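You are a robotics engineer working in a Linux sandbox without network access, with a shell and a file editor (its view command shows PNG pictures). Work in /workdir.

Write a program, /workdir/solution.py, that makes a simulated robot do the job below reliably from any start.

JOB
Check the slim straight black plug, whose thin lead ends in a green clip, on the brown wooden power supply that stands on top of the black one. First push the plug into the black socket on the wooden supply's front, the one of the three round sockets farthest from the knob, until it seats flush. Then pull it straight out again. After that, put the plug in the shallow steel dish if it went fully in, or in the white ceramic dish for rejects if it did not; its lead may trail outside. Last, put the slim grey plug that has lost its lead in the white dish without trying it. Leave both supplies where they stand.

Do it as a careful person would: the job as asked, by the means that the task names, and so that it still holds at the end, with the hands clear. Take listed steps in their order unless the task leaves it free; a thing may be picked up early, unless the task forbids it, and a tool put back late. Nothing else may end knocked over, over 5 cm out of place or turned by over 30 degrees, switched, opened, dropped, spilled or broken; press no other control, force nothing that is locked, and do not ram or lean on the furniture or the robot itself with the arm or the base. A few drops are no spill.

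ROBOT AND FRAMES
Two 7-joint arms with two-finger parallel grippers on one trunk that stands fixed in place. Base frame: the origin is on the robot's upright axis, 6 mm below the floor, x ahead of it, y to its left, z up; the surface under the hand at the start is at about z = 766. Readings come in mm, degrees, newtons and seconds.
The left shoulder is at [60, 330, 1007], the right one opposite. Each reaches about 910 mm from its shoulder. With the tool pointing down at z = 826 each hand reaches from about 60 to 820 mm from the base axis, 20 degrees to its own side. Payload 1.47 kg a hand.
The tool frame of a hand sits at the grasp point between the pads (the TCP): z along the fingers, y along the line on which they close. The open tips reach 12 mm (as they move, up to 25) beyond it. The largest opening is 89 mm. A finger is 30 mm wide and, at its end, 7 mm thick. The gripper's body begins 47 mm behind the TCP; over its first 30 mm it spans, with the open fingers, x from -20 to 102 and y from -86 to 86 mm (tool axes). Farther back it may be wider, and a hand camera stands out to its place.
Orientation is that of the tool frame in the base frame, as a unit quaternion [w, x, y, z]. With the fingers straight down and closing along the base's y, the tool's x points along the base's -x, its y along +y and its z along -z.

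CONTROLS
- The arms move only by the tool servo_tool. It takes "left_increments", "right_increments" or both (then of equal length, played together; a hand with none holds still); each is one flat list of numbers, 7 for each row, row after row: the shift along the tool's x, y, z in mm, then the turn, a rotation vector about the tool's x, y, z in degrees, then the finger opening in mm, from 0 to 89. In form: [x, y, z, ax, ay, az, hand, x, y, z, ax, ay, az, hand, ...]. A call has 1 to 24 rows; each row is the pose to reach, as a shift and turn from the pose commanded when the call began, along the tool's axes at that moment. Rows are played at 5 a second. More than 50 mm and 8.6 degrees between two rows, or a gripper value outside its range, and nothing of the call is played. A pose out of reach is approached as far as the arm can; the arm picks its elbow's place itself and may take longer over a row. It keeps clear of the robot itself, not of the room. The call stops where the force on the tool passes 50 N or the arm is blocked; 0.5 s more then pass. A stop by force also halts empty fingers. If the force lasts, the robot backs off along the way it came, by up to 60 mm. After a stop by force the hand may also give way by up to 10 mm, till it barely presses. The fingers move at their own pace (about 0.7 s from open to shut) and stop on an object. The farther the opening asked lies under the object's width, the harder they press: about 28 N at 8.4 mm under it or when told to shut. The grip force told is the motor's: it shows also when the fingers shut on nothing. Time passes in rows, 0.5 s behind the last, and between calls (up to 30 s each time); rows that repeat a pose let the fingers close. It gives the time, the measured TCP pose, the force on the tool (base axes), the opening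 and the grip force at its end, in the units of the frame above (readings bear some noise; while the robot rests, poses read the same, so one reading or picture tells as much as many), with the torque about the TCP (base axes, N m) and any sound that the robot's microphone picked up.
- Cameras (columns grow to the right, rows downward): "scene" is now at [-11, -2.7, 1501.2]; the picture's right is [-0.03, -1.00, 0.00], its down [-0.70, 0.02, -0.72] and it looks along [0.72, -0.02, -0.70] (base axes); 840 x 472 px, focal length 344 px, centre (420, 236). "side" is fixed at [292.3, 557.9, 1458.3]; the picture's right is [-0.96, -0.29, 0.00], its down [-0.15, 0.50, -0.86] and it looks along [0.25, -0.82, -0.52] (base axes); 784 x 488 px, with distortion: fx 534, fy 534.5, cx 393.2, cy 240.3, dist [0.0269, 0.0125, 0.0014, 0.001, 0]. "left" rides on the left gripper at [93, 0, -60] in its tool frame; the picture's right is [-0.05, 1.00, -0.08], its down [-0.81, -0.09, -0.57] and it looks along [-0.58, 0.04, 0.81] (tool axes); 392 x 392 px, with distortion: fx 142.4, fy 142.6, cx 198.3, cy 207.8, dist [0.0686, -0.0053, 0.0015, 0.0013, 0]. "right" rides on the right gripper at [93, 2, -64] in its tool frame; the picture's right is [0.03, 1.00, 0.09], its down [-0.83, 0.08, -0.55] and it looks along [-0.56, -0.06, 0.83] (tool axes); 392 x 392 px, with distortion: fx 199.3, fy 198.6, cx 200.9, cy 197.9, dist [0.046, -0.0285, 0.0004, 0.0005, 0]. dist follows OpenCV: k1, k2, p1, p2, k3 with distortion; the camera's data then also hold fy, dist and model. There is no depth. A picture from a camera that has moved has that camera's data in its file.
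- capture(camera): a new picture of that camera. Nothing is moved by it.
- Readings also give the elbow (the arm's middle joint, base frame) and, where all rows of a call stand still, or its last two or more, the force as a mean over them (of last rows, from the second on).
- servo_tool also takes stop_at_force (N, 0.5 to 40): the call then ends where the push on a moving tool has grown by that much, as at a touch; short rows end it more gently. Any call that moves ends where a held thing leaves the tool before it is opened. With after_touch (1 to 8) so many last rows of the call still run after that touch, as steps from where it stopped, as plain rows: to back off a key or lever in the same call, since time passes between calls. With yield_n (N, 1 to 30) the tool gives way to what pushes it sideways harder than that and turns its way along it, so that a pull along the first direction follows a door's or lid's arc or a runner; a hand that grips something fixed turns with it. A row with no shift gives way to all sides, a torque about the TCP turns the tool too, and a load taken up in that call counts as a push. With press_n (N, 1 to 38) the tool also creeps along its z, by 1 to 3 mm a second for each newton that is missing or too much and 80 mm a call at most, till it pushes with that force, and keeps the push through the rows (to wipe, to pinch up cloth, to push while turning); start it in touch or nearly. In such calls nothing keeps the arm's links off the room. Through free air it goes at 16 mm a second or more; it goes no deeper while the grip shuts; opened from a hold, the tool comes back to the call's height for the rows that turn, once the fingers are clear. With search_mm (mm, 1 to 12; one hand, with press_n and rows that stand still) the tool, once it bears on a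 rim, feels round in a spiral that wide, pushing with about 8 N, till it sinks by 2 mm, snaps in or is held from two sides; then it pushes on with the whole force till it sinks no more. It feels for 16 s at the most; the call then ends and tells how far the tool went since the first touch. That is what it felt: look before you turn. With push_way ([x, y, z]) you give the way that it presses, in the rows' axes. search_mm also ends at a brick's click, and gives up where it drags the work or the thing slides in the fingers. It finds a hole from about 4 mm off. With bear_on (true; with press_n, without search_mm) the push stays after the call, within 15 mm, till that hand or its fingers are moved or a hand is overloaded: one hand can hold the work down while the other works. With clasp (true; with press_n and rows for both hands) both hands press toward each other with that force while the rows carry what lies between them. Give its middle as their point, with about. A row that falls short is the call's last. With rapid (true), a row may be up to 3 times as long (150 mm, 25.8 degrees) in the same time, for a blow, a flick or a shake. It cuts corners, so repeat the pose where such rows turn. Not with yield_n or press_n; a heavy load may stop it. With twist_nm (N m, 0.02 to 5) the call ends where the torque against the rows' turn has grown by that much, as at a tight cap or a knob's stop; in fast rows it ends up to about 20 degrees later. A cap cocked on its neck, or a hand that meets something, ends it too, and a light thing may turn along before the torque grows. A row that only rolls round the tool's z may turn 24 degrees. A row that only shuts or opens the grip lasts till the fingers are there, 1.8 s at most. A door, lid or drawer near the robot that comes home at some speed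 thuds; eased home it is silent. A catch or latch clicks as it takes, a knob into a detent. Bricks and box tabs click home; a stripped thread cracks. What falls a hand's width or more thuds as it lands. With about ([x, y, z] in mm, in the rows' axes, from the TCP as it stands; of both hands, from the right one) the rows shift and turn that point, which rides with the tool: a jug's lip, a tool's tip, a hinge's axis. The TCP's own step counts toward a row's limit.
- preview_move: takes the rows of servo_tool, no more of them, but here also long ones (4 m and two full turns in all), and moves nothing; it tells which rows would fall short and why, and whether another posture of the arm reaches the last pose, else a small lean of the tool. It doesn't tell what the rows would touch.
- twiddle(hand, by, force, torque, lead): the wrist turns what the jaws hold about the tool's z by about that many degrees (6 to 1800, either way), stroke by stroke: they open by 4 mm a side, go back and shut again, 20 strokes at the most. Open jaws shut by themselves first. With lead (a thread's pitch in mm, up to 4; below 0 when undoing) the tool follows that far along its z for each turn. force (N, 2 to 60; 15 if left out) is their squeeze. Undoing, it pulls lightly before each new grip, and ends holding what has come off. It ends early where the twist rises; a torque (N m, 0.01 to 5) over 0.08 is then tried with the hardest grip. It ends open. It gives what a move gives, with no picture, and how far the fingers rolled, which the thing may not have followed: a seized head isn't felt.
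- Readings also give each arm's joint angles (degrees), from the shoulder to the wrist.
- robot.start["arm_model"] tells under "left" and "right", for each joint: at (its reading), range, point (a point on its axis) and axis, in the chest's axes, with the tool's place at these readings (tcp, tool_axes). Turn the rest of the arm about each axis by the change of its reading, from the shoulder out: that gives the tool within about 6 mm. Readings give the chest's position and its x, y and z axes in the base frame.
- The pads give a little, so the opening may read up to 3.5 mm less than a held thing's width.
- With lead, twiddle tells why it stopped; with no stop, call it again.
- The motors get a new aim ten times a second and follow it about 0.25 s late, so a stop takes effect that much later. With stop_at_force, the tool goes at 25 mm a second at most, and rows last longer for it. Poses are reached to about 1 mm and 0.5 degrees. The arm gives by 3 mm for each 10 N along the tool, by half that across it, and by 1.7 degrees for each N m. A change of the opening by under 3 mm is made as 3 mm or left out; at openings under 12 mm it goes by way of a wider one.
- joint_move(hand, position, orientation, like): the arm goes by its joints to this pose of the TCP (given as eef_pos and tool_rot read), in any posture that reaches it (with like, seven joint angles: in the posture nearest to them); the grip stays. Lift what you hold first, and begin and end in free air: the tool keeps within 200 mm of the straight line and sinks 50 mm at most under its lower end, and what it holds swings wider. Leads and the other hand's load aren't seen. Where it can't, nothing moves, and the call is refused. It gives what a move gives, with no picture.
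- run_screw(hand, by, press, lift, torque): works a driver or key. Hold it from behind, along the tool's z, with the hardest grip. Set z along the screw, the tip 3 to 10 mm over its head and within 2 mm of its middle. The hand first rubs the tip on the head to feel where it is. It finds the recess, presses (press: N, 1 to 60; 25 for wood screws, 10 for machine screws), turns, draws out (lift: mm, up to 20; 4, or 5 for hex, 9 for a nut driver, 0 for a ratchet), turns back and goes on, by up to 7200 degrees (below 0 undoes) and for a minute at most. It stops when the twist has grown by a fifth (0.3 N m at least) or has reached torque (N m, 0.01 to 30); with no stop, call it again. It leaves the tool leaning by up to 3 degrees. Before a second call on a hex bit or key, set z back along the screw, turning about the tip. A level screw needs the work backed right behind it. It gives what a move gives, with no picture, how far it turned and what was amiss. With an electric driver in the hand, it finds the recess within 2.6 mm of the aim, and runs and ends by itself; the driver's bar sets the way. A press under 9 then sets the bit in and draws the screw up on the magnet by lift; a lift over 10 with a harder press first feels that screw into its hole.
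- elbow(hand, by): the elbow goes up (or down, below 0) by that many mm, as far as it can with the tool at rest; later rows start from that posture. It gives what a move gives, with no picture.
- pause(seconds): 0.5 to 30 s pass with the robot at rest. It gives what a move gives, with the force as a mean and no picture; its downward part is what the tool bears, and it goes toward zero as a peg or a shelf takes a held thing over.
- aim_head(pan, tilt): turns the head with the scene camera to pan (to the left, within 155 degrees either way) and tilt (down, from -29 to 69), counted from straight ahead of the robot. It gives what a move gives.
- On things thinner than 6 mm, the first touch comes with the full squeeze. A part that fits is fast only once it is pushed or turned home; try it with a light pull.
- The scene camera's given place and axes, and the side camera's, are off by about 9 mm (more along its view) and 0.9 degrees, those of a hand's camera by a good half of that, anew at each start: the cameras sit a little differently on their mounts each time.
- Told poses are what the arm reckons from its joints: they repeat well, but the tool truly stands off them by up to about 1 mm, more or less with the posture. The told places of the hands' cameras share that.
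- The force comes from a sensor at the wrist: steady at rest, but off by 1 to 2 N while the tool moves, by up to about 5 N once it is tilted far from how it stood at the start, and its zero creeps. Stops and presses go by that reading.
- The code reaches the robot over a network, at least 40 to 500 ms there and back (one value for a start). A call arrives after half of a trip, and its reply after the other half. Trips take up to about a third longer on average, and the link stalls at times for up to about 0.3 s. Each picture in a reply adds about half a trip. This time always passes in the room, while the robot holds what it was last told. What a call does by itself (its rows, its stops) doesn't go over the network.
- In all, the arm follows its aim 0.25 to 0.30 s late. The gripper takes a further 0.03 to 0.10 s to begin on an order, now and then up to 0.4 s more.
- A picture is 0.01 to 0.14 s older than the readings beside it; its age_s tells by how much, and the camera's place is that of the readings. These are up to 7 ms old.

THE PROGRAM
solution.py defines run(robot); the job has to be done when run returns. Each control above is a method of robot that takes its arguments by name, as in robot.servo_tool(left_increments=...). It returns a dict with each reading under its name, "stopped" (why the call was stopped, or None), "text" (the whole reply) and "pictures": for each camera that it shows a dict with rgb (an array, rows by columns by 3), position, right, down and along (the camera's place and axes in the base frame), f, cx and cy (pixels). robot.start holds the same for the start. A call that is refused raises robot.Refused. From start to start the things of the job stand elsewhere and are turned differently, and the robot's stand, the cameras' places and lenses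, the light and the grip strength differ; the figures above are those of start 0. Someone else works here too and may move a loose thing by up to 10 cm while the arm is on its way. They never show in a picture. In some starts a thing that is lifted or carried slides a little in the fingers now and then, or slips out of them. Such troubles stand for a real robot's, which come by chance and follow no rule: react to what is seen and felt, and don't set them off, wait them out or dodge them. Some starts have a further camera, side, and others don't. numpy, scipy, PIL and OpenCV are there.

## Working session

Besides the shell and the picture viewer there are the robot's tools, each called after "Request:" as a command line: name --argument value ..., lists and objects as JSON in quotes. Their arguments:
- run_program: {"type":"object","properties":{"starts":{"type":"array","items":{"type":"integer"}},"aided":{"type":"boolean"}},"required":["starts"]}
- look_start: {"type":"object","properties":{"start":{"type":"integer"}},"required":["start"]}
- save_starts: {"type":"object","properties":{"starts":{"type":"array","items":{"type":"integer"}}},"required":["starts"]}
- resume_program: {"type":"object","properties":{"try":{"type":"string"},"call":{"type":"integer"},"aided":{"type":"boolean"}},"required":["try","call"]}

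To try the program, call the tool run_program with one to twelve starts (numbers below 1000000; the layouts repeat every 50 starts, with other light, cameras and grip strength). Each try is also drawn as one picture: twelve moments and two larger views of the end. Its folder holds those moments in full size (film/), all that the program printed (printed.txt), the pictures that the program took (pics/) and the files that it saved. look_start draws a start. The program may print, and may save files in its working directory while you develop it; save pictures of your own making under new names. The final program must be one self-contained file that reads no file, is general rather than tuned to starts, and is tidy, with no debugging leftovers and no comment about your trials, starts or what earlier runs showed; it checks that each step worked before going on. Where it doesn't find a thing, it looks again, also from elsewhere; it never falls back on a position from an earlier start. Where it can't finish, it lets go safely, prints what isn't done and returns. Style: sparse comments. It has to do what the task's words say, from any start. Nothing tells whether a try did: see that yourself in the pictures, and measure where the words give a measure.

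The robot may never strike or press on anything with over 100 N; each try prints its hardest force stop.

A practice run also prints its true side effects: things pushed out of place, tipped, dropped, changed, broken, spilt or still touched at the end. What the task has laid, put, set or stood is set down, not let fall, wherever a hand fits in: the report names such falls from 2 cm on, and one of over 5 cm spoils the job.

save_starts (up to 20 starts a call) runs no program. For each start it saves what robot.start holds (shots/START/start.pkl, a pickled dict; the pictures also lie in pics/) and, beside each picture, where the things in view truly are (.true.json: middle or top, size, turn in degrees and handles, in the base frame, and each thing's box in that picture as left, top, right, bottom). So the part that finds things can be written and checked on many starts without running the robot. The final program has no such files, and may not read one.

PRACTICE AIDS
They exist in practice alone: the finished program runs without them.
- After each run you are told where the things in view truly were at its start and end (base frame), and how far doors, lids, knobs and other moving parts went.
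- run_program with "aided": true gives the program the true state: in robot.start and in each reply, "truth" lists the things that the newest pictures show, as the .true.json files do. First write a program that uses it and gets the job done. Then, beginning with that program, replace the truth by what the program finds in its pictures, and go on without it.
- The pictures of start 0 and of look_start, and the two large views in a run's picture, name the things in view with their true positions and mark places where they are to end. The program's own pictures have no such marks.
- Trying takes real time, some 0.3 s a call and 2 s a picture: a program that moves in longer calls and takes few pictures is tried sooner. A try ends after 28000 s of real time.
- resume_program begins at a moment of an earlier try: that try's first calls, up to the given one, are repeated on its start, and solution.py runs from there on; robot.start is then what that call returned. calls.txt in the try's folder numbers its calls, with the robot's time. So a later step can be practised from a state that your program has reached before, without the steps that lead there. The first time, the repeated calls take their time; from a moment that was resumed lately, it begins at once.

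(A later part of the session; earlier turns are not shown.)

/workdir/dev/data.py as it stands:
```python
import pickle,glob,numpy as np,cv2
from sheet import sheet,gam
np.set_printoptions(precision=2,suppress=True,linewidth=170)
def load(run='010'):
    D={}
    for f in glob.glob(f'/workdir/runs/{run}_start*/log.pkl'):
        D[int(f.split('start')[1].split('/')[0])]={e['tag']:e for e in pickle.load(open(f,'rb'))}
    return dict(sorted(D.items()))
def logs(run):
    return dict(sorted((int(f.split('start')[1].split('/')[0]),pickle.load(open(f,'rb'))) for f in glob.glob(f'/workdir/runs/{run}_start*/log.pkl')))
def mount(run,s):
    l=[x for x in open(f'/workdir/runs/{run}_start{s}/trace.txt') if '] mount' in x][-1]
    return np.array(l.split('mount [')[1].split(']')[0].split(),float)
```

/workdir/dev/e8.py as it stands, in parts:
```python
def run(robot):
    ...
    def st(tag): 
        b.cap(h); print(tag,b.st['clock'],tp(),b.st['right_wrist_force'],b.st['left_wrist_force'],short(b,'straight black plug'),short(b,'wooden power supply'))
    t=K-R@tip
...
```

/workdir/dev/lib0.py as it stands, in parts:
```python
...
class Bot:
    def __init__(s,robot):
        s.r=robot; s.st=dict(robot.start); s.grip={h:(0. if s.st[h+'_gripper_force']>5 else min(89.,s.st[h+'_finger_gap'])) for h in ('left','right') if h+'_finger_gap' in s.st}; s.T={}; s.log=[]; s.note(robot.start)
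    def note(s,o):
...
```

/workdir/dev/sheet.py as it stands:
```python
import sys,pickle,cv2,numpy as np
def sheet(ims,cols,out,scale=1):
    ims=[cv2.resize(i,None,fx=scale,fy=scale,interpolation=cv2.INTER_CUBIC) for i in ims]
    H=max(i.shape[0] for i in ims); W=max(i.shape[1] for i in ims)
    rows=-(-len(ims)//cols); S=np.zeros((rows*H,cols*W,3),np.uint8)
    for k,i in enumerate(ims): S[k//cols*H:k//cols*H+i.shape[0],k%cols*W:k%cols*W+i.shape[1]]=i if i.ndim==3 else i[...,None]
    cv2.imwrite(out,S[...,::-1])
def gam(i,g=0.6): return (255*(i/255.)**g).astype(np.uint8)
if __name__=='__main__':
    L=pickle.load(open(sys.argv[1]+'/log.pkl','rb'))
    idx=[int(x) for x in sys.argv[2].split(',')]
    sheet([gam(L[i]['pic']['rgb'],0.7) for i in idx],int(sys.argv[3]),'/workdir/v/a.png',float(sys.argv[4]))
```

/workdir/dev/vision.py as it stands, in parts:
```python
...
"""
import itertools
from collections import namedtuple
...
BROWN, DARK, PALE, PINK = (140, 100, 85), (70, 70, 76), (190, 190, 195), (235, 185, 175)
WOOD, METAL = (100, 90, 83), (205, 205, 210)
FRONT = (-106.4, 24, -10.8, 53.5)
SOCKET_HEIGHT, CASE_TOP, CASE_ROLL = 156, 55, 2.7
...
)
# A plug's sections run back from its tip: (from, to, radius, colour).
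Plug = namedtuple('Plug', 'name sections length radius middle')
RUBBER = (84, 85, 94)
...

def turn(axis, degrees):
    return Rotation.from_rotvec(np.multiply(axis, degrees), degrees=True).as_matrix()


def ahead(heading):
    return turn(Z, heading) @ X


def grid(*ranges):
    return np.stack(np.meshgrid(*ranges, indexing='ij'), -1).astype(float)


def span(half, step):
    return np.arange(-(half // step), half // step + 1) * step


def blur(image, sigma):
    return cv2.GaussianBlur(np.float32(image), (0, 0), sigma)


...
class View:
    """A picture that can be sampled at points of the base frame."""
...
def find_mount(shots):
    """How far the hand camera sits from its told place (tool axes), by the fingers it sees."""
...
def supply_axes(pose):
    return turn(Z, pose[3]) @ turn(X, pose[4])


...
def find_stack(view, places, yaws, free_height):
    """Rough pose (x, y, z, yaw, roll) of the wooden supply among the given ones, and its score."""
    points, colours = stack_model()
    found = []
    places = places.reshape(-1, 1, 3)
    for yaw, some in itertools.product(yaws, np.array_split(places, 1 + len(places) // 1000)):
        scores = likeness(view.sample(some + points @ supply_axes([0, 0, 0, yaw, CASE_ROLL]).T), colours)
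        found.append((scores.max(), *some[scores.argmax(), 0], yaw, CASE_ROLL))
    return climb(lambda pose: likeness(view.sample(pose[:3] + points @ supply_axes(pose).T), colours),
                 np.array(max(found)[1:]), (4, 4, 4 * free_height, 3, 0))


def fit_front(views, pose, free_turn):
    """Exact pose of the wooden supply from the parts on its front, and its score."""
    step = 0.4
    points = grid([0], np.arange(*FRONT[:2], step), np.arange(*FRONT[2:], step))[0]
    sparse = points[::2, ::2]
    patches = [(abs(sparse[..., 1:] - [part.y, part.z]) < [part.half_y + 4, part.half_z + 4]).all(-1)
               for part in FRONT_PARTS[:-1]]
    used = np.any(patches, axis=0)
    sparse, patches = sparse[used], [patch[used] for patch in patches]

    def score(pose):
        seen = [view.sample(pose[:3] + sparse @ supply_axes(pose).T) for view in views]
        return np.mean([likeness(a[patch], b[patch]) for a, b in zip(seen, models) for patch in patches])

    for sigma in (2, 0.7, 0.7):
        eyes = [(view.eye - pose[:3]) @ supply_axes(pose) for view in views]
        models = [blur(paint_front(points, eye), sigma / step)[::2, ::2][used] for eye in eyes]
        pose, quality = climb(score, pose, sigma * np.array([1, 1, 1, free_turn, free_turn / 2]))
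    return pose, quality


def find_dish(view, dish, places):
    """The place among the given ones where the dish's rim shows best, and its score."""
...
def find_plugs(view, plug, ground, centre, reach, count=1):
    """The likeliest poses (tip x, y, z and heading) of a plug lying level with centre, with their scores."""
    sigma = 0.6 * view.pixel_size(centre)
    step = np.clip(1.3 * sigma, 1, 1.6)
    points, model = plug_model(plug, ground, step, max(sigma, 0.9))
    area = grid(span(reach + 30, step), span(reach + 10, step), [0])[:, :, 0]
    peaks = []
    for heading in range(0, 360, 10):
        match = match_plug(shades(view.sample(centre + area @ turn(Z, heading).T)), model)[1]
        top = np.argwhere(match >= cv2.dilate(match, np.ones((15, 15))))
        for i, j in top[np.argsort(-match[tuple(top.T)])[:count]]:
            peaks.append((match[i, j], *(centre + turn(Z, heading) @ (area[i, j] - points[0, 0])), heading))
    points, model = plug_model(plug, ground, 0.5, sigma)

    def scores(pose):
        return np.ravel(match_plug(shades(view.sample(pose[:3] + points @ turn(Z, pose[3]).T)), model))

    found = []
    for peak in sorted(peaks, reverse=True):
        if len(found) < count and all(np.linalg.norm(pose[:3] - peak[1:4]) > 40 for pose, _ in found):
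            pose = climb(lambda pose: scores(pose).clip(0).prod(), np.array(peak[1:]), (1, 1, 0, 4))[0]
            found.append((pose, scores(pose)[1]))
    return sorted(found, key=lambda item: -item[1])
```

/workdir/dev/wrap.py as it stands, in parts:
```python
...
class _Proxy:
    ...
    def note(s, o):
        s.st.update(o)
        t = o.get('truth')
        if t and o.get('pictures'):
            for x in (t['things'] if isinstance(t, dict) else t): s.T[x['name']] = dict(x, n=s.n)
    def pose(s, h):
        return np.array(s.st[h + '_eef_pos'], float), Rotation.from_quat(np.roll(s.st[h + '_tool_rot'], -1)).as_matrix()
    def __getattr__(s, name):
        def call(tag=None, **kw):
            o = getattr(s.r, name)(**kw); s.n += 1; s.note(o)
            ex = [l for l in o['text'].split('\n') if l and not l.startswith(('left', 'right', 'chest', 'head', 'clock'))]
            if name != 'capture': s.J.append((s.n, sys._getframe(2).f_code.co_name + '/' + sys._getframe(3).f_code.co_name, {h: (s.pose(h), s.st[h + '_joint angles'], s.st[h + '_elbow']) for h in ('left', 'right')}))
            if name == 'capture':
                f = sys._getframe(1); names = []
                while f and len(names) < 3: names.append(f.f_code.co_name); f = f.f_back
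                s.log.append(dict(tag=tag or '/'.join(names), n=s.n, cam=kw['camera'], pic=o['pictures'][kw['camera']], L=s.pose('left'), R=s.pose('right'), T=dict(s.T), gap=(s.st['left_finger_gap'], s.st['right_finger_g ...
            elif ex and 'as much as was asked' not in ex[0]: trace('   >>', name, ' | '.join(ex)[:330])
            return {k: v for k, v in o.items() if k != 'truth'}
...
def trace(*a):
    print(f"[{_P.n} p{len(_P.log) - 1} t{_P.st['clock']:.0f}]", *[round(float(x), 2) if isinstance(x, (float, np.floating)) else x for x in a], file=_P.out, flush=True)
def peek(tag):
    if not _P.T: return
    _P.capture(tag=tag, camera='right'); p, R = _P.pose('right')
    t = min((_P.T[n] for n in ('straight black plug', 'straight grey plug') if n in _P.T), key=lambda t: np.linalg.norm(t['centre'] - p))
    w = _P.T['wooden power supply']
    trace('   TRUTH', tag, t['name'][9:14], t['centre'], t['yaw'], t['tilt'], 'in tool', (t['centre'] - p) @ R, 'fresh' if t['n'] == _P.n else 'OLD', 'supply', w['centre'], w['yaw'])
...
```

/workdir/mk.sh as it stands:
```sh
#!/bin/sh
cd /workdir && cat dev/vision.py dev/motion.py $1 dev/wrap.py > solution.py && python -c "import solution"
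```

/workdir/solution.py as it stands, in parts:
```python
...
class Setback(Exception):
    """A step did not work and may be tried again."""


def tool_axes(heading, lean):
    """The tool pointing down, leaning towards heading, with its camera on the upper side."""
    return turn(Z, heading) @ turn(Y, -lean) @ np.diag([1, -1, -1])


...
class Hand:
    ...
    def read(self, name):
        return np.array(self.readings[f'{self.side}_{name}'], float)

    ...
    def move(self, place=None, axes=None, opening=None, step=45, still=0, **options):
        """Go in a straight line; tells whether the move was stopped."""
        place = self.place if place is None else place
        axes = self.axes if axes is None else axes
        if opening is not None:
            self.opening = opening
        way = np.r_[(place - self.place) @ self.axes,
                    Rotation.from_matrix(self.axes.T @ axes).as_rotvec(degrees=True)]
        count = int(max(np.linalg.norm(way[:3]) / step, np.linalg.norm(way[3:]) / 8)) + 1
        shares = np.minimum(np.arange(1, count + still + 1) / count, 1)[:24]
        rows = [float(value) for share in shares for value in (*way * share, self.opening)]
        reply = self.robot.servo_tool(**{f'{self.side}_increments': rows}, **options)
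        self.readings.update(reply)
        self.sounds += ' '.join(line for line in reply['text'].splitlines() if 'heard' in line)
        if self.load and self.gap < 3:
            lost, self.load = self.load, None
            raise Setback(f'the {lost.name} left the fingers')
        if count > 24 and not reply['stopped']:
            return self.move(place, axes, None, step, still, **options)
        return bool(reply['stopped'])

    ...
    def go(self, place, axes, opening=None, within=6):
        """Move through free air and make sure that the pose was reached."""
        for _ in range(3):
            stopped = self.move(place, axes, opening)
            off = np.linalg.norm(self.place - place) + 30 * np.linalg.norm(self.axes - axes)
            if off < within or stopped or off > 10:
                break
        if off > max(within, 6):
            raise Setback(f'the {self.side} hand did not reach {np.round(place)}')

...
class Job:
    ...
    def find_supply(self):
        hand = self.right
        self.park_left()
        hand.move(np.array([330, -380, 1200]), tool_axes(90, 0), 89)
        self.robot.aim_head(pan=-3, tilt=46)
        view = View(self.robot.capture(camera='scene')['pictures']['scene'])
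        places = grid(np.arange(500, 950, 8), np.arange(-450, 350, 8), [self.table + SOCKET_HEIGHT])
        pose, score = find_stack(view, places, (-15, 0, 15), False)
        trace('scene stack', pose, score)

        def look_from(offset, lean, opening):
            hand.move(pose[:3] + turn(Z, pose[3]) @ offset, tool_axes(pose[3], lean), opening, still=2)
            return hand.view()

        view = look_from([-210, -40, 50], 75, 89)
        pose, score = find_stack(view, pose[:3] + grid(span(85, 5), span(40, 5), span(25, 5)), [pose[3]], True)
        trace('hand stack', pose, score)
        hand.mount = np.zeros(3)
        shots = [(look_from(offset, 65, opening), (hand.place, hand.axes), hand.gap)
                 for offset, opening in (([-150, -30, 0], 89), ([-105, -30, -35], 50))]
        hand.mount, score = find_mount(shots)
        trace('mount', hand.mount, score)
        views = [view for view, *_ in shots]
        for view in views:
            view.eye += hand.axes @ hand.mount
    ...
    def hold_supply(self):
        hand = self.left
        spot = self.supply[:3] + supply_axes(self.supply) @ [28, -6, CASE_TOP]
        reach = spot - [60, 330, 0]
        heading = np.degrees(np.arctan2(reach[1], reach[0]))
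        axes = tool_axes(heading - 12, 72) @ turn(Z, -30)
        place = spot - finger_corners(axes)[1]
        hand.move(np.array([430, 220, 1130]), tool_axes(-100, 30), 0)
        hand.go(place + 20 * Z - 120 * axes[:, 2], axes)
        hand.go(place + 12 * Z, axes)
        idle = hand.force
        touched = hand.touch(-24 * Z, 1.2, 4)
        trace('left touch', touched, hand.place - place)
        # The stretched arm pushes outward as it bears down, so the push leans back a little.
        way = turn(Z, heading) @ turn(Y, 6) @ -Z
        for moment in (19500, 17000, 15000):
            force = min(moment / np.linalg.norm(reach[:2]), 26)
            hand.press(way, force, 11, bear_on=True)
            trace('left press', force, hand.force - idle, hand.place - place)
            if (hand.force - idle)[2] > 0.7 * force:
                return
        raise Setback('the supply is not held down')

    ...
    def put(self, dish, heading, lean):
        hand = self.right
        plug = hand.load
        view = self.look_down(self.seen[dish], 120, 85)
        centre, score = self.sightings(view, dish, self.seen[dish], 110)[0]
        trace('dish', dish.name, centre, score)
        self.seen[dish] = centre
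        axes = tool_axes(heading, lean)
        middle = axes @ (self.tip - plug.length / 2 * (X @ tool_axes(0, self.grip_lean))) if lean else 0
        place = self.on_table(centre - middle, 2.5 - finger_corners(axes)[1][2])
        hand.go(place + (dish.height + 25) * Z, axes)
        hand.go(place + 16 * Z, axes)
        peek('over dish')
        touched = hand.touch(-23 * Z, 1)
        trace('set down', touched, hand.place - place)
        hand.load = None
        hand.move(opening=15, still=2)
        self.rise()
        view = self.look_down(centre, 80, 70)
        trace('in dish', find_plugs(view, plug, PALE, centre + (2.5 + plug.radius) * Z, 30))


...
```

View /workdir/v/a.png

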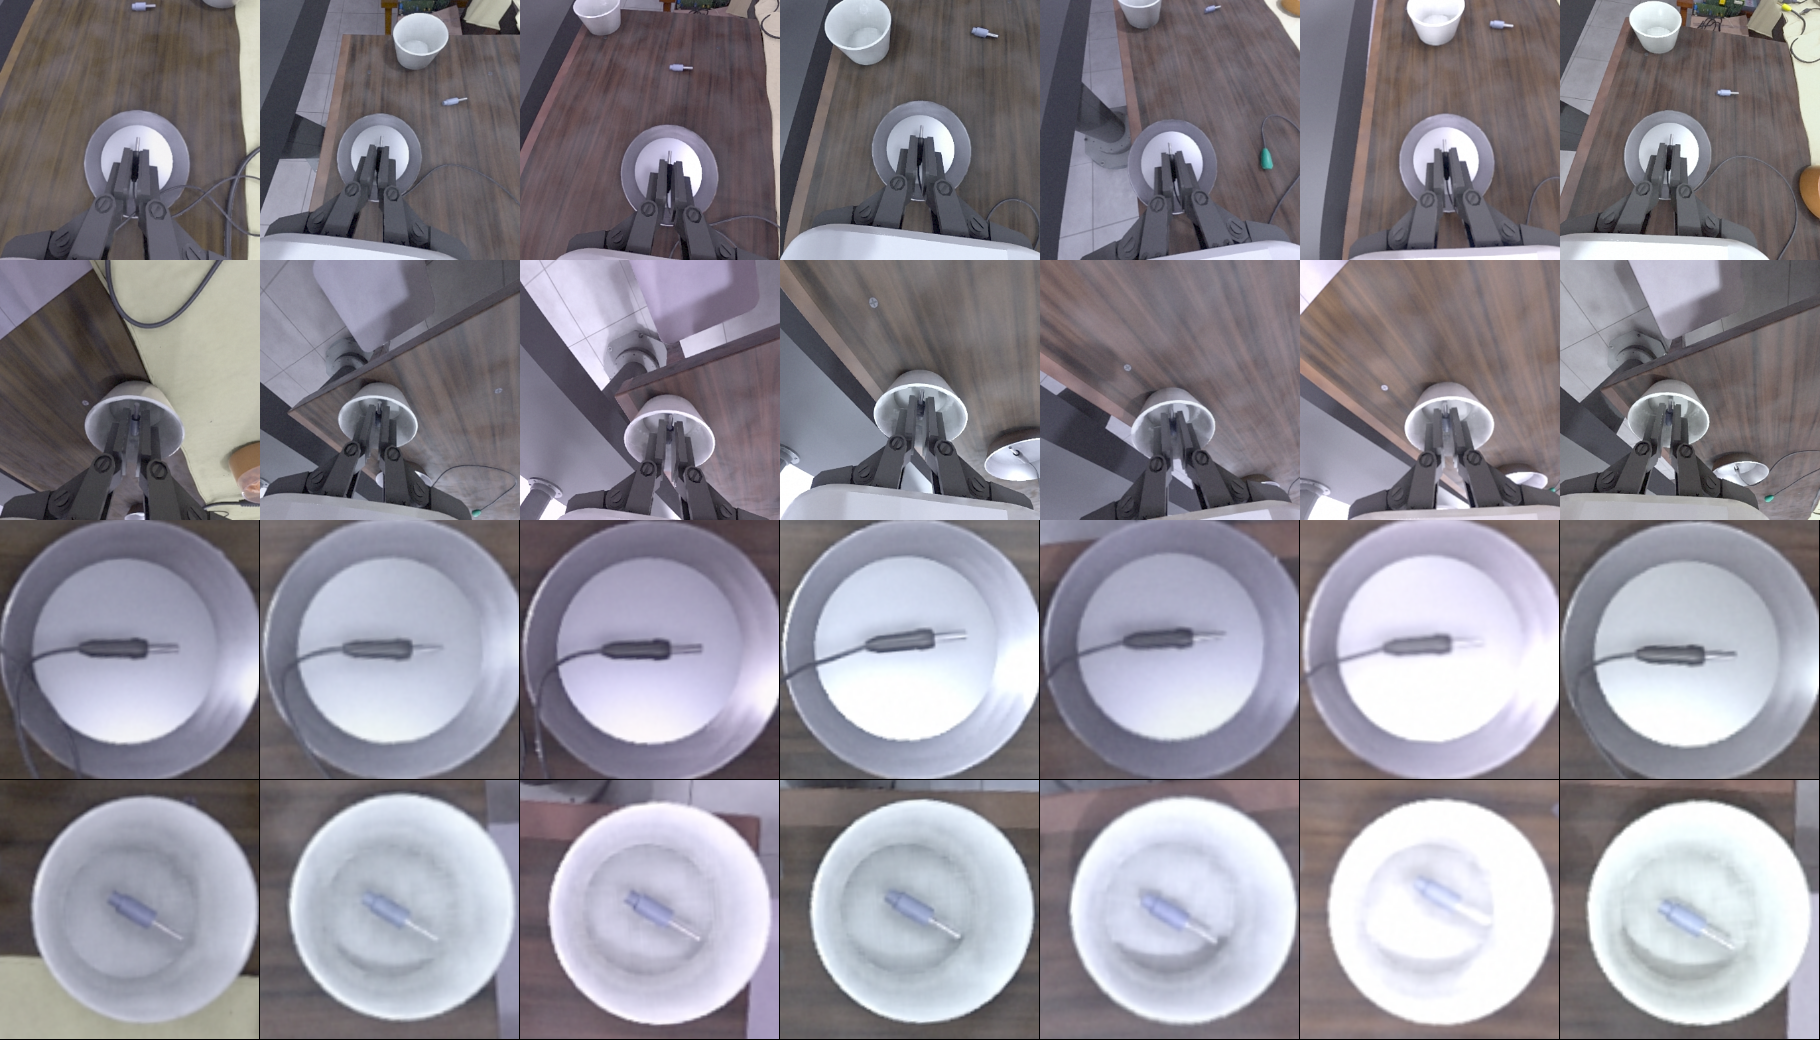

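```bash
cd /workdir/dev && cp motion.py motion_v1.py && cat > motion.py <<'EOF'


def tool_axes(heading, lean):
    """The tool pointing down, leaning towards heading, with its camera on the upper side."""
    return turn(Z, heading) @ turn(Y, -lean) @ np.diag([1, -1, -1])


def nearest_turn(degrees, period=360):
    return (degrees + period / 2) % period - period / 2


def middle(thing, pose):
    return pose[:3] - thing.length / 2 * ahead(pose[3]) if isinstance(thing, Plug) else pose


def grasp_pose(plug, pose, heading, lean):
    """Where the hand pinches a lying plug, with its fingertips on the ground."""
    axes = tool_axes(heading, lean)
    front, rear = CORNERS @ axes.T
    way = ahead(heading)
    if lean == GRIP_LEAN:
        place = pose[:3] - (front @ way + BARE_LENGTH) * way
    else:
        place = middle(plug, pose) - (rear @ way + (10 if lean else 15)) * way
    return place - (rear[2] + plug.radius) * Z, axes


class Setback(Exception):
    """A step did not work and may be tried again."""


class Slipped(Setback):
    """The held plug left the fingers."""


class Hand:
    def __init__(self, robot, readings, side):
        self.robot, self.readings, self.side = robot, readings, side
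        self.opening = 89
        self.load = None
        self.mount = np.zeros(3)
        self.sounds = ''

    def read(self, name):
        return np.array(self.readings[f'{self.side}_{name}'], float)

    @property
    def place(self):
        return self.read('eef_pos')

    @property
    def axes(self):
        return Rotation.from_quat(np.roll(self.read('tool_rot'), -1)).as_matrix()

    @property
    def force(self):
        return self.read('wrist_force')

    @property
    def gap(self):
        return float(self.read('finger_gap'))

    def view(self):
        self.readings.update(self.robot.capture(camera=self.side))
        return View(self.readings['pictures'][self.side], self.axes @ self.mount)

    def rows(self, place, axes, step, degrees):
        way = np.r_[(place - self.place) @ self.axes,
                    Rotation.from_matrix(self.axes.T @ axes).as_rotvec(degrees=True)]
        count = int(max(np.linalg.norm(way[:3]) / step, np.linalg.norm(way[3:]) / degrees)) + 1
        return [[*way * (row + 1) / count, self.opening] for row in range(count)]

    def send(self, control, rows, **options):
        return control(**{f'{self.side}_increments': np.ravel(rows[:24]).tolist()}, **options)

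    def can_reach(self, place, axes):
        return 'fall short' not in self.send(self.robot.preview_move, self.rows(place, axes, 60, 10))['text']

    def move(self, place=None, axes=None, opening=None, step=45, still=0, **options):
        """Go in a straight line; tells whether the move was stopped."""
        place = self.place if place is None else place
        axes = self.axes if axes is None else axes
        self.opening = self.opening if opening is None else opening
        for _ in range(4):
            rows = self.rows(place, axes, step, 8)
            reply = self.send(self.robot.servo_tool, rows + rows[-1:] * still, **options)
            self.readings.update(reply)
            self.sounds += ' '.join(line for line in reply['text'].splitlines() if 'heard' in line)
            if self.load and self.gap < 3.5:
                lost = self.load.plug
                self.release()
                raise Slipped(f'the {lost.name} left the fingers')
            if reply['stopped'] or len(rows) <= 24:
                break
        return bool(reply['stopped'])

    def shift(self, way, **options):
        return self.move(self.place + way, **options)

    def go(self, place, axes, opening=None, within=3):
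        """Move through free air and make sure that the pose was reached."""
        for _ in range(3):
            stopped = self.move(place, axes, opening)
            off = np.linalg.norm(self.place - place) + 30 * np.linalg.norm(self.axes - axes)
            if off < within or stopped:
                break
        if off > max(within, 6):
            raise Setback(f'the {self.side} hand did not reach {np.round(place)}')

    def touch(self, way, step=0.8, force=3):
        return self.shift(way, step=step, stop_at_force=force)

    def press(self, way, force, still, **options):
        self.move(still=still, press_n=force, push_way=(way @ self.axes).tolist(), **options)

    def lower(self, place, axes):
        """Feel the way down to a pose on the ground; tells how far above it the hand met something."""
        if not self.move(place + 8 * Z, axes, step=3, stop_at_force=4):
            self.move(place + 7 * Z, axes)
        if not self.touch((place[2] - self.place[2] - 10) * Z):
            raise Setback('the hand found no ground')
        return self.place[2] - place[2]

    def grip(self, load):
        self.move(opening=0, still=3)
        trace('grip', self.gap, self.read('gripper_force'))
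        if not 5 < self.gap < 11.5:
            self.release()
            raise Setback(f'the fingers missed the {load.plug.name}')
        self.load = load

    def release(self):
        self.load = None
        self.move(opening=15, still=2)


class Job:
    def __init__(self, robot):
        self.robot = robot
        self.readings = dict(robot.start)
        self.left, self.right = (Hand(robot, self.readings, side) for side in ('left', 'right'))
        self.table = ROUGH_TABLE
        self.supply = None
        self.seen = {}
        self.first_place = None
        self.bumps = []
        self.tries = 0
        self.seated = False

    # Getting about

    def on_table(self, point, height=0):
        return np.array([point[0], point[1], self.table + height])

    def rise(self, height=SAFE_HEIGHT):
        if self.right.place[2] < self.table + height - 5:
            self.right.move(self.on_table(self.right.place, height), step=25)

    def unwind(self):
        """Raise the empty right hand and bring its arm into the posture that reaches all of the work."""
        hand = self.right
        axes = tool_axes(80, 15)
        self.rise()
        hand.move(RIGHT_REST, axes)
        trace('rest', hand.read('joint angles'))
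        if abs(hand.read('joint angles') - ELBOW_OUT).max() > 45:
            orientation = np.roll(Rotation.from_matrix(axes).as_quat(), 1).tolist()
            with contextlib.suppress(self.robot.Refused):
                self.readings.update(self.robot.joint_move(hand='right', position=RIGHT_REST.tolist(),
                                                           orientation=orientation, like=ELBOW_OUT))
            trace('unwound', hand.read('joint angles'))

    # Looking

    def spot_supply(self):
        places = grid(np.arange(500, 950, 8), np.arange(-450, 350, 8), [ROUGH_TABLE + SOCKET_HEIGHT])
        for pan, tilt, yaws in ((-3, 46, 15), (-25, 38, 45), (20, 38, 45)):
            self.robot.aim_head(pan=pan, tilt=tilt)
            view = View(self.robot.capture(camera='scene')['pictures']['scene'])
            pose, score = find_stack(view, places, span(yaws, 15), False)
            trace('scene stack', pose, score)
            if score > 0.7:
                return pose
        raise Setback('the wooden supply was not found')

    def find_supply(self):
        hand = self.right
        self.left.move(LEFT_REST, tool_axes(180, 0))
        hand.move(np.array([330, -380, 1200]), tool_axes(90, 0))
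        pose = self.spot_supply()

        def look_from(offset, lean, opening):
            hand.move(pose[:3] + turn(Z, pose[3]) @ offset, tool_axes(pose[3], lean), opening, still=2)
            return hand.view()

        hand.mount = np.zeros(3)
        places = pose[:3] + grid(span(85, 5), span(40, 5), span(25, 5))
        pose, score = find_stack(look_from([-210, -40, 50], 75, 89), places, [pose[3]], True)
        trace('hand stack', pose, score)
        if score < 0.6:
            raise Setback('the hand camera does not show the wooden supply')
        shots = [(look_from(offset, 65, opening), (hand.place, hand.axes), hand.gap)
                 for offset, opening in (([-150, -30, 0], 89), ([-105, -30, -35], 50))]
        hand.mount, score = find_mount(shots)
        trace('mount', hand.mount, score)
        views = [view for view, *_ in shots]
        for view in views:
            view.eye += hand.axes @ hand.mount
        pose[:3] += hand.axes @ hand.mount
        pose, _ = fit_front(views[:1], pose, True)
        pose, score = fit_front(views + [look_from([-100, 30, -35], 65, 20)], pose, True)
        trace('front', pose, score)
        hand.shift(-80 * ahead(pose[3]) + 50 * Z)
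        if score < FRONT_SCORE:
            raise Setback('the sockets were not found')
        self.supply, self.table = pose, pose[2] - SOCKET_HEIGHT
        self.unwind()

    def look_down(self, point, height, back):
        """A picture from above with the point ahead of the fingers, taken clear of the supplies."""
        place, heading = self.on_table(point, height), 90
        if point[0] > self.supply[0] - 130:
            place[0], heading = min(point[0], self.supply[0] - 110 + back), 0
        self.rise()
        self.right.move(place - back * ahead(heading), tool_axes(heading, 33))
        return self.right.view()

    def sightings(self, view, thing, centre, reach, grounds=(WOOD, CLOTH), count=1):
        """Likely poses of a thing near centre with their scores, the best first."""
        if isinstance(thing, Dish):
            return [find_dish(view, thing, self.on_table(centre) + grid(span(reach, 3), span(reach, 3), [0]))]
        centre = self.on_table(centre, thing.radius)
        return ranked(found for ground in grounds for found in find_plugs(view, thing, ground, centre, reach, count))

    def sweep(self, things, grounds):
        found = {thing: [] for thing in things}
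        for y in (50, -150, -350):
            view = self.look_down([440, y], 190, 130)
            for thing in things:
                found[thing] = ranked(found[thing] + self.sightings(view, thing, [440, y], 220, grounds, 2))
        for thing in things:
            trace('survey', thing.name, *[(p[:2].round().tolist(), round(float(q), 2)) for p, q in found[thing][:4]])
        return found

    def survey(self):
        for thing, found in self.sweep([STEEL, WHITE, GREY, BLACK], [WOOD]).items():
            self.seen[thing] = middle(thing, found[0][0])

    def guesses(self, thing):
        last = self.seen[thing]
        yield last
        found = self.sightings(self.look_down(last, 170, 140), thing, last, 150, count=2)
        trace('wide', thing.name, *[(p.round().tolist(), round(float(q), 2)) for p, q in found])
        yield from (middle(thing, pose) for pose, _ in found)
        yield from (middle(thing, pose) for pose, _ in self.sweep([thing], (WOOD, CLOTH))[thing][:6])

    def locate(self, thing):
        """Look for a thing where it was last seen, then around there, then all over the table."""
        for guess in self.guesses(thing):
            view = self.look_down(guess, 110, 80)
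            pose, score = self.sightings(view, thing, guess, 45)[0]
            trace('locate', thing.name, pose, score)
            if score > thing.score:
                self.seen[thing] = middle(thing, pose)
                for dish in {STEEL, WHITE} - {thing}:
                    place, score = self.sightings(view, dish, pose, 150)[0]
                    if score > dish.score:
                        self.seen[dish] = place
                return pose
        raise Setback(f'the {thing.name} was not found')

    def lies_in(self, plug, dish):
        centre = self.locate(dish)
        pose, score = self.sightings(self.look_down(centre, 85, 65), plug, centre, 30, [GLAZE])[0]
        off = np.linalg.norm((middle(plug, pose) - centre)[:2])
        trace('in dish', plug.name, dish.name, off, score)
        return score > 0.6 and off < dish.floor_radius - 3

    # Picking up and setting down

    def clashes(self, plug, place, axes):
        """How many points of the hand would lie inside known things at this pose."""
        points = place + HAND_POINTS @ axes.T
        rounds = [(self.seen[dish], dish.radius + 2, dish.height + 2) for dish in (STEEL, WHITE)]
        rounds += [(self.seen[GREY if plug is BLACK else BLACK], 22, 10)] + [(bump, 30, 10) for bump in self.bumps]
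        count = sum(np.sum((np.linalg.norm(points[:, :2] - centre[:2], axis=1) < radius)
                           & (points[:, 2] < self.table + height)) for centre, radius, height in rounds)
        local = (points - self.supply[:3]) @ supply_axes(self.supply)
        return count + TOO_CLOSE * np.sum(((local > [-28, -190, -200]) & (local < [200, 35, CASE_TOP + 10])).all(1))

    def pick(self, plug, pose, heading, lean):
        hand = self.right
        place, axes = grasp_pose(plug, pose, heading, lean)
        hand.go(place + 45 * Z, axes, 22)
        hand.move(place + 22 * Z, axes, step=4, stop_at_force=4)
        close, score = self.sightings(hand.view(), plug, middle(plug, pose), 10)[0]
        trace('close', plug.name, close, score)
        if score < 0.55 or np.linalg.norm(close[:3] - pose[:3]) > 10:
            raise Setback(f'the {plug.name} is no longer where it was')
        place, axes = grasp_pose(plug, close, heading + nearest_turn(close[3] - pose[3], 180), lean)
        hand.opening = 19
        height = hand.lower(place, axes)
        trace('touch', hand.place - place)
        if height > 7:
            self.bumps.append(middle(plug, close))
            raise Setback(f'something is in the way beside the {plug.name}')
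        tip = close[:3] + height * Z - hand.place
        hand.grip(Load(plug, tip @ hand.axes * [1, 0, 1], ahead(close[3]) @ axes, lean))
        peek('gripped')
        self.rise()

    def pick_from_above(self, plug, pose, best_heading=60):
        """Take a plug only to carry it; tells the heading of the hand."""
        heading = best_heading + nearest_turn(pose[3] - best_heading, 180)
        grasps = [(heading, 0), (heading, 20), (heading, 40)]
        counts = [self.clashes(plug, *grasp_pose(plug, pose, *grasp)) for grasp in grasps]
        trace('grasps', heading, counts)
        if min(counts) >= TOO_CLOSE:
            raise Setback(f'the {plug.name} lies too close to the supplies')
        self.pick(plug, pose, *grasps[np.argmin(counts)])
        return heading

    def set_down(self, spot, axes, dish=None):
        hand = self.right
        plug, tip, way, _ = hand.load
        lowest = min((axes @ tip)[2] - 2, (axes @ CORNERS[1])[2])
        place = self.on_table(spot - axes @ (tip - way * plug.length / 2), (DISH_FLOOR if dish else 0) - lowest)
        hand.go(place + 55 * Z, axes)
        if dish:
            centre, score = self.sightings(hand.view(), dish, spot, 6)[0]
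            trace('over dish', centre - spot, score)
            if score < 0.4 or np.linalg.norm(centre - spot) > 8:
                raise Setback(f'the {dish.name} is no longer where it was')
        peek('over')
        if hand.lower(place, axes) > 25:
            raise Setback(f'something is in the way under the {plug.name}')
        trace('set down', hand.place - place)
        hand.release()
        self.seen[plug] = spot
        self.rise()

    def lay_clear(self, pose):
        """Move the black plug to where the leaning hand can take it from behind."""
        spin = np.clip(nearest_turn(80 - pose[3]), -90, 90)
        heading = pose[3] + spin

        def cost(spot):
            tip = spot + BLACK.length / 2 * ahead(heading)
            room = sum(self.clashes(BLACK, *grasp_pose(BLACK, tip + side * X, heading, GRIP_LEAN)) for side in (-12, 12))
            return room, np.linalg.norm(spot - self.first_place)

        spot = min(self.first_place + grid(np.arange(-60, 31, 15), span(60, 15), [0]).reshape(-1, 3), key=cost)
        self.set_down(spot, tool_axes(self.pick_from_above(BLACK, pose, 45 - spin / 2) + spin, self.right.load.lean))

    def take_black(self):
        for _ in range(4):
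            pose = self.locate(BLACK)
            if self.first_place is None:
                self.first_place = self.seen[BLACK]
            grasp = grasp_pose(BLACK, pose, pose[3], GRIP_LEAN)
            trace('clashes', self.clashes(BLACK, *grasp))
            if abs(nearest_turn(pose[3] - 55)) < 75 and not self.clashes(BLACK, *grasp) and self.right.can_reach(*grasp):
                return self.pick(BLACK, pose, pose[3], GRIP_LEAN)
            self.lay_clear(pose)
        raise Setback('there is no room to take the black plug from behind')

    # Trying the plug

    @contextlib.contextmanager
    def supply_held(self):
        """Bear down on the wooden supply with the left hand, as it slides under a light push."""
        hand = self.left
        spot = self.supply[:3] + supply_axes(self.supply) @ [28, -6, CASE_TOP]
        reach = spot[:2] - LEFT_SHOULDER
        heading = np.degrees(np.arctan2(reach[1], reach[0]))
        axes = tool_axes(heading - 12, 72) @ turn(Z, -30)
        place = spot - axes @ CORNERS[1]
        halfway = np.array([430, 220, 1130]), tool_axes(-100, 30)
        hand.move(*halfway, 0)
        try:
            hand.go(place + 25 * Z - 120 * axes[:, 2], axes)
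            hand.go(place + 14 * Z, axes, within=14)
            idle = hand.force
            if not hand.touch(-24 * Z, 1.2, 4):
                raise Setback('the left hand did not meet the top of the supply')
            # A stretched arm pushes outward as it bears down, so the push leans back a little.
            for moment in (19500, 17000, 15000):
                force = min(moment / np.linalg.norm(reach), 26)
                hand.press(turn(Z, heading) @ turn(Y, 6) @ -Z, force, 11, bear_on=True)
                trace('left press', force, hand.force - idle, hand.place - place)
                if (hand.force - idle)[2] > 0.7 * force:
                    break
            else:
                raise Setback('the supply is not held down')
            yield
        finally:
            hand.shift(50 * Z, step=6)
            hand.move(place + 30 * Z - 120 * axes[:, 2], axes)
            hand.move(*halfway)
            hand.move(LEFT_REST, tool_axes(180, 0))

    def aim_plug(self, depth, within=3):
        way = ahead(self.supply[3])
        axes = turn(way, PLUG_ROLL) @ tool_axes(self.supply[3], GRIP_LEAN)
        self.right.go(self.supply[:3] + depth * way - axes @ self.right.load.tip, axes, within=within)

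    def depth(self):
        hand = self.right
        return (hand.place + hand.axes @ hand.load.tip - self.supply[:3]) @ ahead(self.supply[3])

    def push_home(self, way, idle):
        hand = self.right
        for _ in range(14):
            snapped = 'snap' in hand.sounds
            hand.shift(1.4 * way, still=1)
            trace('push', (hand.place - self.supply[:3]) @ turn(Z, self.supply[3]), hand.force - idle, self.left.force)
            if snapped or (idle - hand.force) @ way > MOST_PUSH:
                break
        self.seated |= 'snap' in hand.sounds

    def push_in(self, way, idle):
        hand = self.right
        hand.touch(19 * way)
        trace('in', self.depth(), hand.force - idle)
        if self.depth() < 7:
            hand.press(way, 8, 3, search_mm=5)
            trace('search', self.depth(), hand.force - idle)
        if self.depth() > 3:
            self.push_home(way, idle)
        peek('pushed')

    def pull_out(self, way, idle):
        hand = self.right
        for _ in range(16):
            hand.shift(-3 * way)
            self.seated |= 'pop' in hand.sounds
            trace('pull', self.depth(), hand.force - idle)
            if self.depth() < -3:
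                break
        hand.shift(-70 * way, step=10)

    def try_black(self):
        hand = self.right
        if not hand.load:
            self.take_black()
        self.rise(170)
        self.aim_plug(-70)
        with self.supply_held():
            peek('carried')
            views = [hand.view()]
            self.aim_plug(-24)
            pose, score = fit_front(views + [hand.view()], self.supply, False)
            trace('refit', pose, score)
            if score < FRONT_SCORE:
                raise Setback('the sockets are no longer where they were')
            self.supply, way = pose, ahead(pose[3])
            self.aim_plug(-7, within=0.5)
            hand.sounds, idle = '', hand.force
            self.push_in(way, idle)
            self.pull_out(way, idle)
        self.tries += 1
        hand.move(hand.place - 70 * way + 20 * Z, tool_axes(45, 10))
        trace('turned down', hand.read('joint angles'))
        if not self.seated and self.tries < 3:
            self.set_down(self.first_place, tool_axes(90, GRIP_LEAN))
            raise Setback('the black plug did not go fully in')

    # Sorting

    def sort(self, plug):
        dish = STEEL if plug is BLACK and self.seated else WHITE
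        if not self.right.load:
            self.unwind()
            self.pick_from_above(plug, self.locate(plug))
        spot = self.locate(dish)
        self.set_down(spot, tool_axes(90, min(self.right.load.lean, dish.lean)), dish)
        if not self.lies_in(plug, dish):
            raise Setback(f'the {plug.name} is not in the {dish.name}')

    def persist(self, step, *args):
        for tries_left in range(5, -1, -1):
            try:
                return step(*args)
            except (Setback, self.robot.Refused) as trouble:
                print('Setback:', trouble)
                trace('SETBACK', trouble)
                if not tries_left:
                    raise


def run(robot):
    job = Job(robot)
    job.persist(job.find_supply)
    job.persist(job.survey)
    job.persist(job.try_black)
    job.persist(job.sort, BLACK)
    job.persist(job.sort, GREY)
    job.rise(250)
EOF
python - <<'EOF'
s=open('/workdir/dev/vision.py').read()
i=s.index("# A plug's sections"); j=s.index("def turn(")
s=s[:i]+'''# A plug's sections run back from its tip: (from, to, radius, colour). A sighting counts from the given score on.
Plug = namedtuple('Plug', 'name sections length radius score')
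BLACK = Plug('black plug', ((0, 14.5, 2, METAL), (14.5, 33, 4.2, RUBBER), (33, 42, 3, RUBBER), (42, 60, 1, RUBBER)),
             42, 4.4, 0.72)
GREY = Plug('grey plug', ((0, 13.5, 2, METAL), (13.5, 28, 4.4, SLATE), (28, 33.5, 3.3, SLATE)), 33, 4.2, 0.85)
Dish = namedtuple('Dish', 'name radius height floor_radius lean score')
STEEL = Dish('steel dish', 49.5, 19, 37, 48, 0.9)
WHITE = Dish('white dish', 37.5, 35, 25, 25, 0.9)
DISH_FLOOR = 2.5

# The hand, in its tool frame: the front and rear corner of the shut fingertips, and its outline.
CORNERS = np.array([[15, 0, 25], [-15, 0, 25]])
HAND_POINTS = np.array([(x, side * y, z) for xs, y, z in (
    ((-15, 0, 15), 16, 25), ((-15, 15), 16, 10), ((-15, 15), 20, -5), ((-15, 15), 32, -25),
    ((-20, 40), 60, -47), ((102,), 25, -47), ((-62,), 20, -80)) for x in xs for side in (-1, 0, 1)])
# What a hand holds: its tip and direction in the tool frame, and the lean at which it was taken.
Load = namedtuple('Load', 'plug tip way lean')

ROUGH_TABLE, SAFE_HEIGHT = 762, 100
LEFT_SHOULDER = np.array([60, 330])
LEFT_REST, RIGHT_REST = np.array([300, 330, 1200]), np.array([410, -200, 1000])
ELBOW_OUT = [-80, 60, 100, 125, -50, 80, -35]
GRIP_LEAN, PLUG_ROLL, BARE_LENGTH = 55, 48, 16.5
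FRONT_SCORE, MOST_PUSH, TOO_CLOSE = 0.42, 31, 100


'''+s[j:]
s=s.replace("WOOD, METAL = (100, 90, 83), (205, 205, 210)","WOOD, CLOTH, GLAZE = (100, 90, 83), (205, 205, 185), (220, 220, 224)\nMETAL, RUBBER, SLATE = (205, 205, 210), (84, 85, 94), (170, 172, 210)")
s=s.replace("import itertools","import contextlib\nimport itertools")
s=s.replace("def blur(","def ranked(found):\n    return sorted(found, key=lambda item: -item[1])\n\n\ndef blur(")
s=s.replace("    return sorted(found, key=lambda item: -item[1])\n","    return sorted(found, key=lambda item: -item[1])\n",1)
k=s.rindex("    return sorted(found, key=lambda item: -item[1])")
s=s[:k]+"    return found\n"
open('/workdir/dev/vision.py','w').write(s)
EOF
cat > t4.py <<'EOF'
from data import *; import vision; from vision import *
D=load(); M=pickle.load(open('t1.pkl','rb'))
src=open('vision.py').read().replace('free_turn, free_turn / 2','free_turn, 0'); ns={}; exec(src,ns)
for s in D:
    d=D[s]; T=d['steel']['T']; m,K=M[s]
    V={t:View(e['pic'],e['R'][1]@m if t!='scene' else 0) for t,e in d.items()}
    t=T['wooden power supply']; yaw=t['yaw']+90; K0=np.r_[t['centre']+turn(Z,yaw)@[-86,41.5,-17.5],yaw,2.7]
    p,q=ns['fit_front']([V[t] for t in ('panel0','panel1','panel2')],np.r_[K[:4],2.7],1)
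    print(s,K-K0,p-K0,round(q,2))
EOF
python t4.py
```

```text
0 [-1.23 -0.13 -0.81 -0.38 -0.16] [-1.4  -0.14 -0.73 -0.09  0.  ] 0.63
1 [-0.41  0.2  -0.36  0.73  0.11] [ 0.    0.12 -0.65  0.61  0.  ] 0.65
2 [0.31 0.64 0.83 0.22 0.14] [ 0.44  0.66  0.75 -0.01  0.  ] 0.71
3 [-0.64  1.64 -0.94 -0.41  0.08] [-0.84  1.62 -0.82 -0.54  0.  ] 0.63
4 [ 0.14  1.59 -0.97 -0.11 -0.49] [-0.5   1.64 -0.53  0.61  0.  ] 0.65
5 [ 0.46 -0.45 -2.4  -0.69 -0.64] [-0.24 -0.39 -1.94  0.3   0.  ] 0.62
6 [-1.94  1.46  0.85  0.68  0.28] [-1.67  1.43  0.67  0.22  0.  ] 0.67
7 [ 1.18 -1.78 -0.99 -2.99 -1.23] [-0.24 -1.45 -0.03 -0.93  0.  ] 0.71
8 [-0.59  1.29  0.31 -0.82 -0.06] [-0.71  1.28  0.37 -0.72  0.  ] 0.7
9 [ 0.48  0.56  0.51 -0.33 -0.35] [0.18 0.61 0.75 0.1  0.  ] 0.7
10 [-0.37  1.02 -0.38 -0.06 -0.03] [-0.37  1.   -0.37 -0.02  0.  ] 0.69
11 [ 0.8   0.91 -0.75 -0.44 -0.09] [ 0.63  0.88 -0.64 -0.28  0.  ] 0.71
```

```bash
cd /workdir && python - <<'EOF'
s=open('dev/vision.py').read()
s=s.replace("return turn(Z, pose[3]) @ turn(X, pose[4])","return turn(Z, pose[3]) @ turn(X, CASE_ROLL)")
s=s.replace("(x, y, z, yaw, roll)","(x, y, z, yaw)").replace("[0, 0, 0, yaw, CASE_ROLL]","[0, 0, 0, yaw]").replace("0], yaw, CASE_ROLL))","0], yaw))").replace("4 * free_height, 3, 0))","4 * free_height, 3))").replace("free_turn, free_turn / 2]","free_turn]")
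open('dev/vision.py','w').write(s)
EOF
cat > dev/sm.sh <<'EOF'
#!/bin/sh
# usage: sm.sh RUN PATTERN [width]
for d in $(ls -d /workdir/runs/$1_start* | sort -t t -k3 -n); do echo "== ${d##*start}: $(grep -E "$2" $d/trace.txt | sed -E 's/^\[([0-9]+) p[0-9-]+ t[0-9]+\] /\1 /' | tr -s ' ' | cut -c1-${3:-150} | tr '\n' ';')"; done
EOF
chmod +x dev/sm.sh; ./mk.sh
```

```text
(no output)
```

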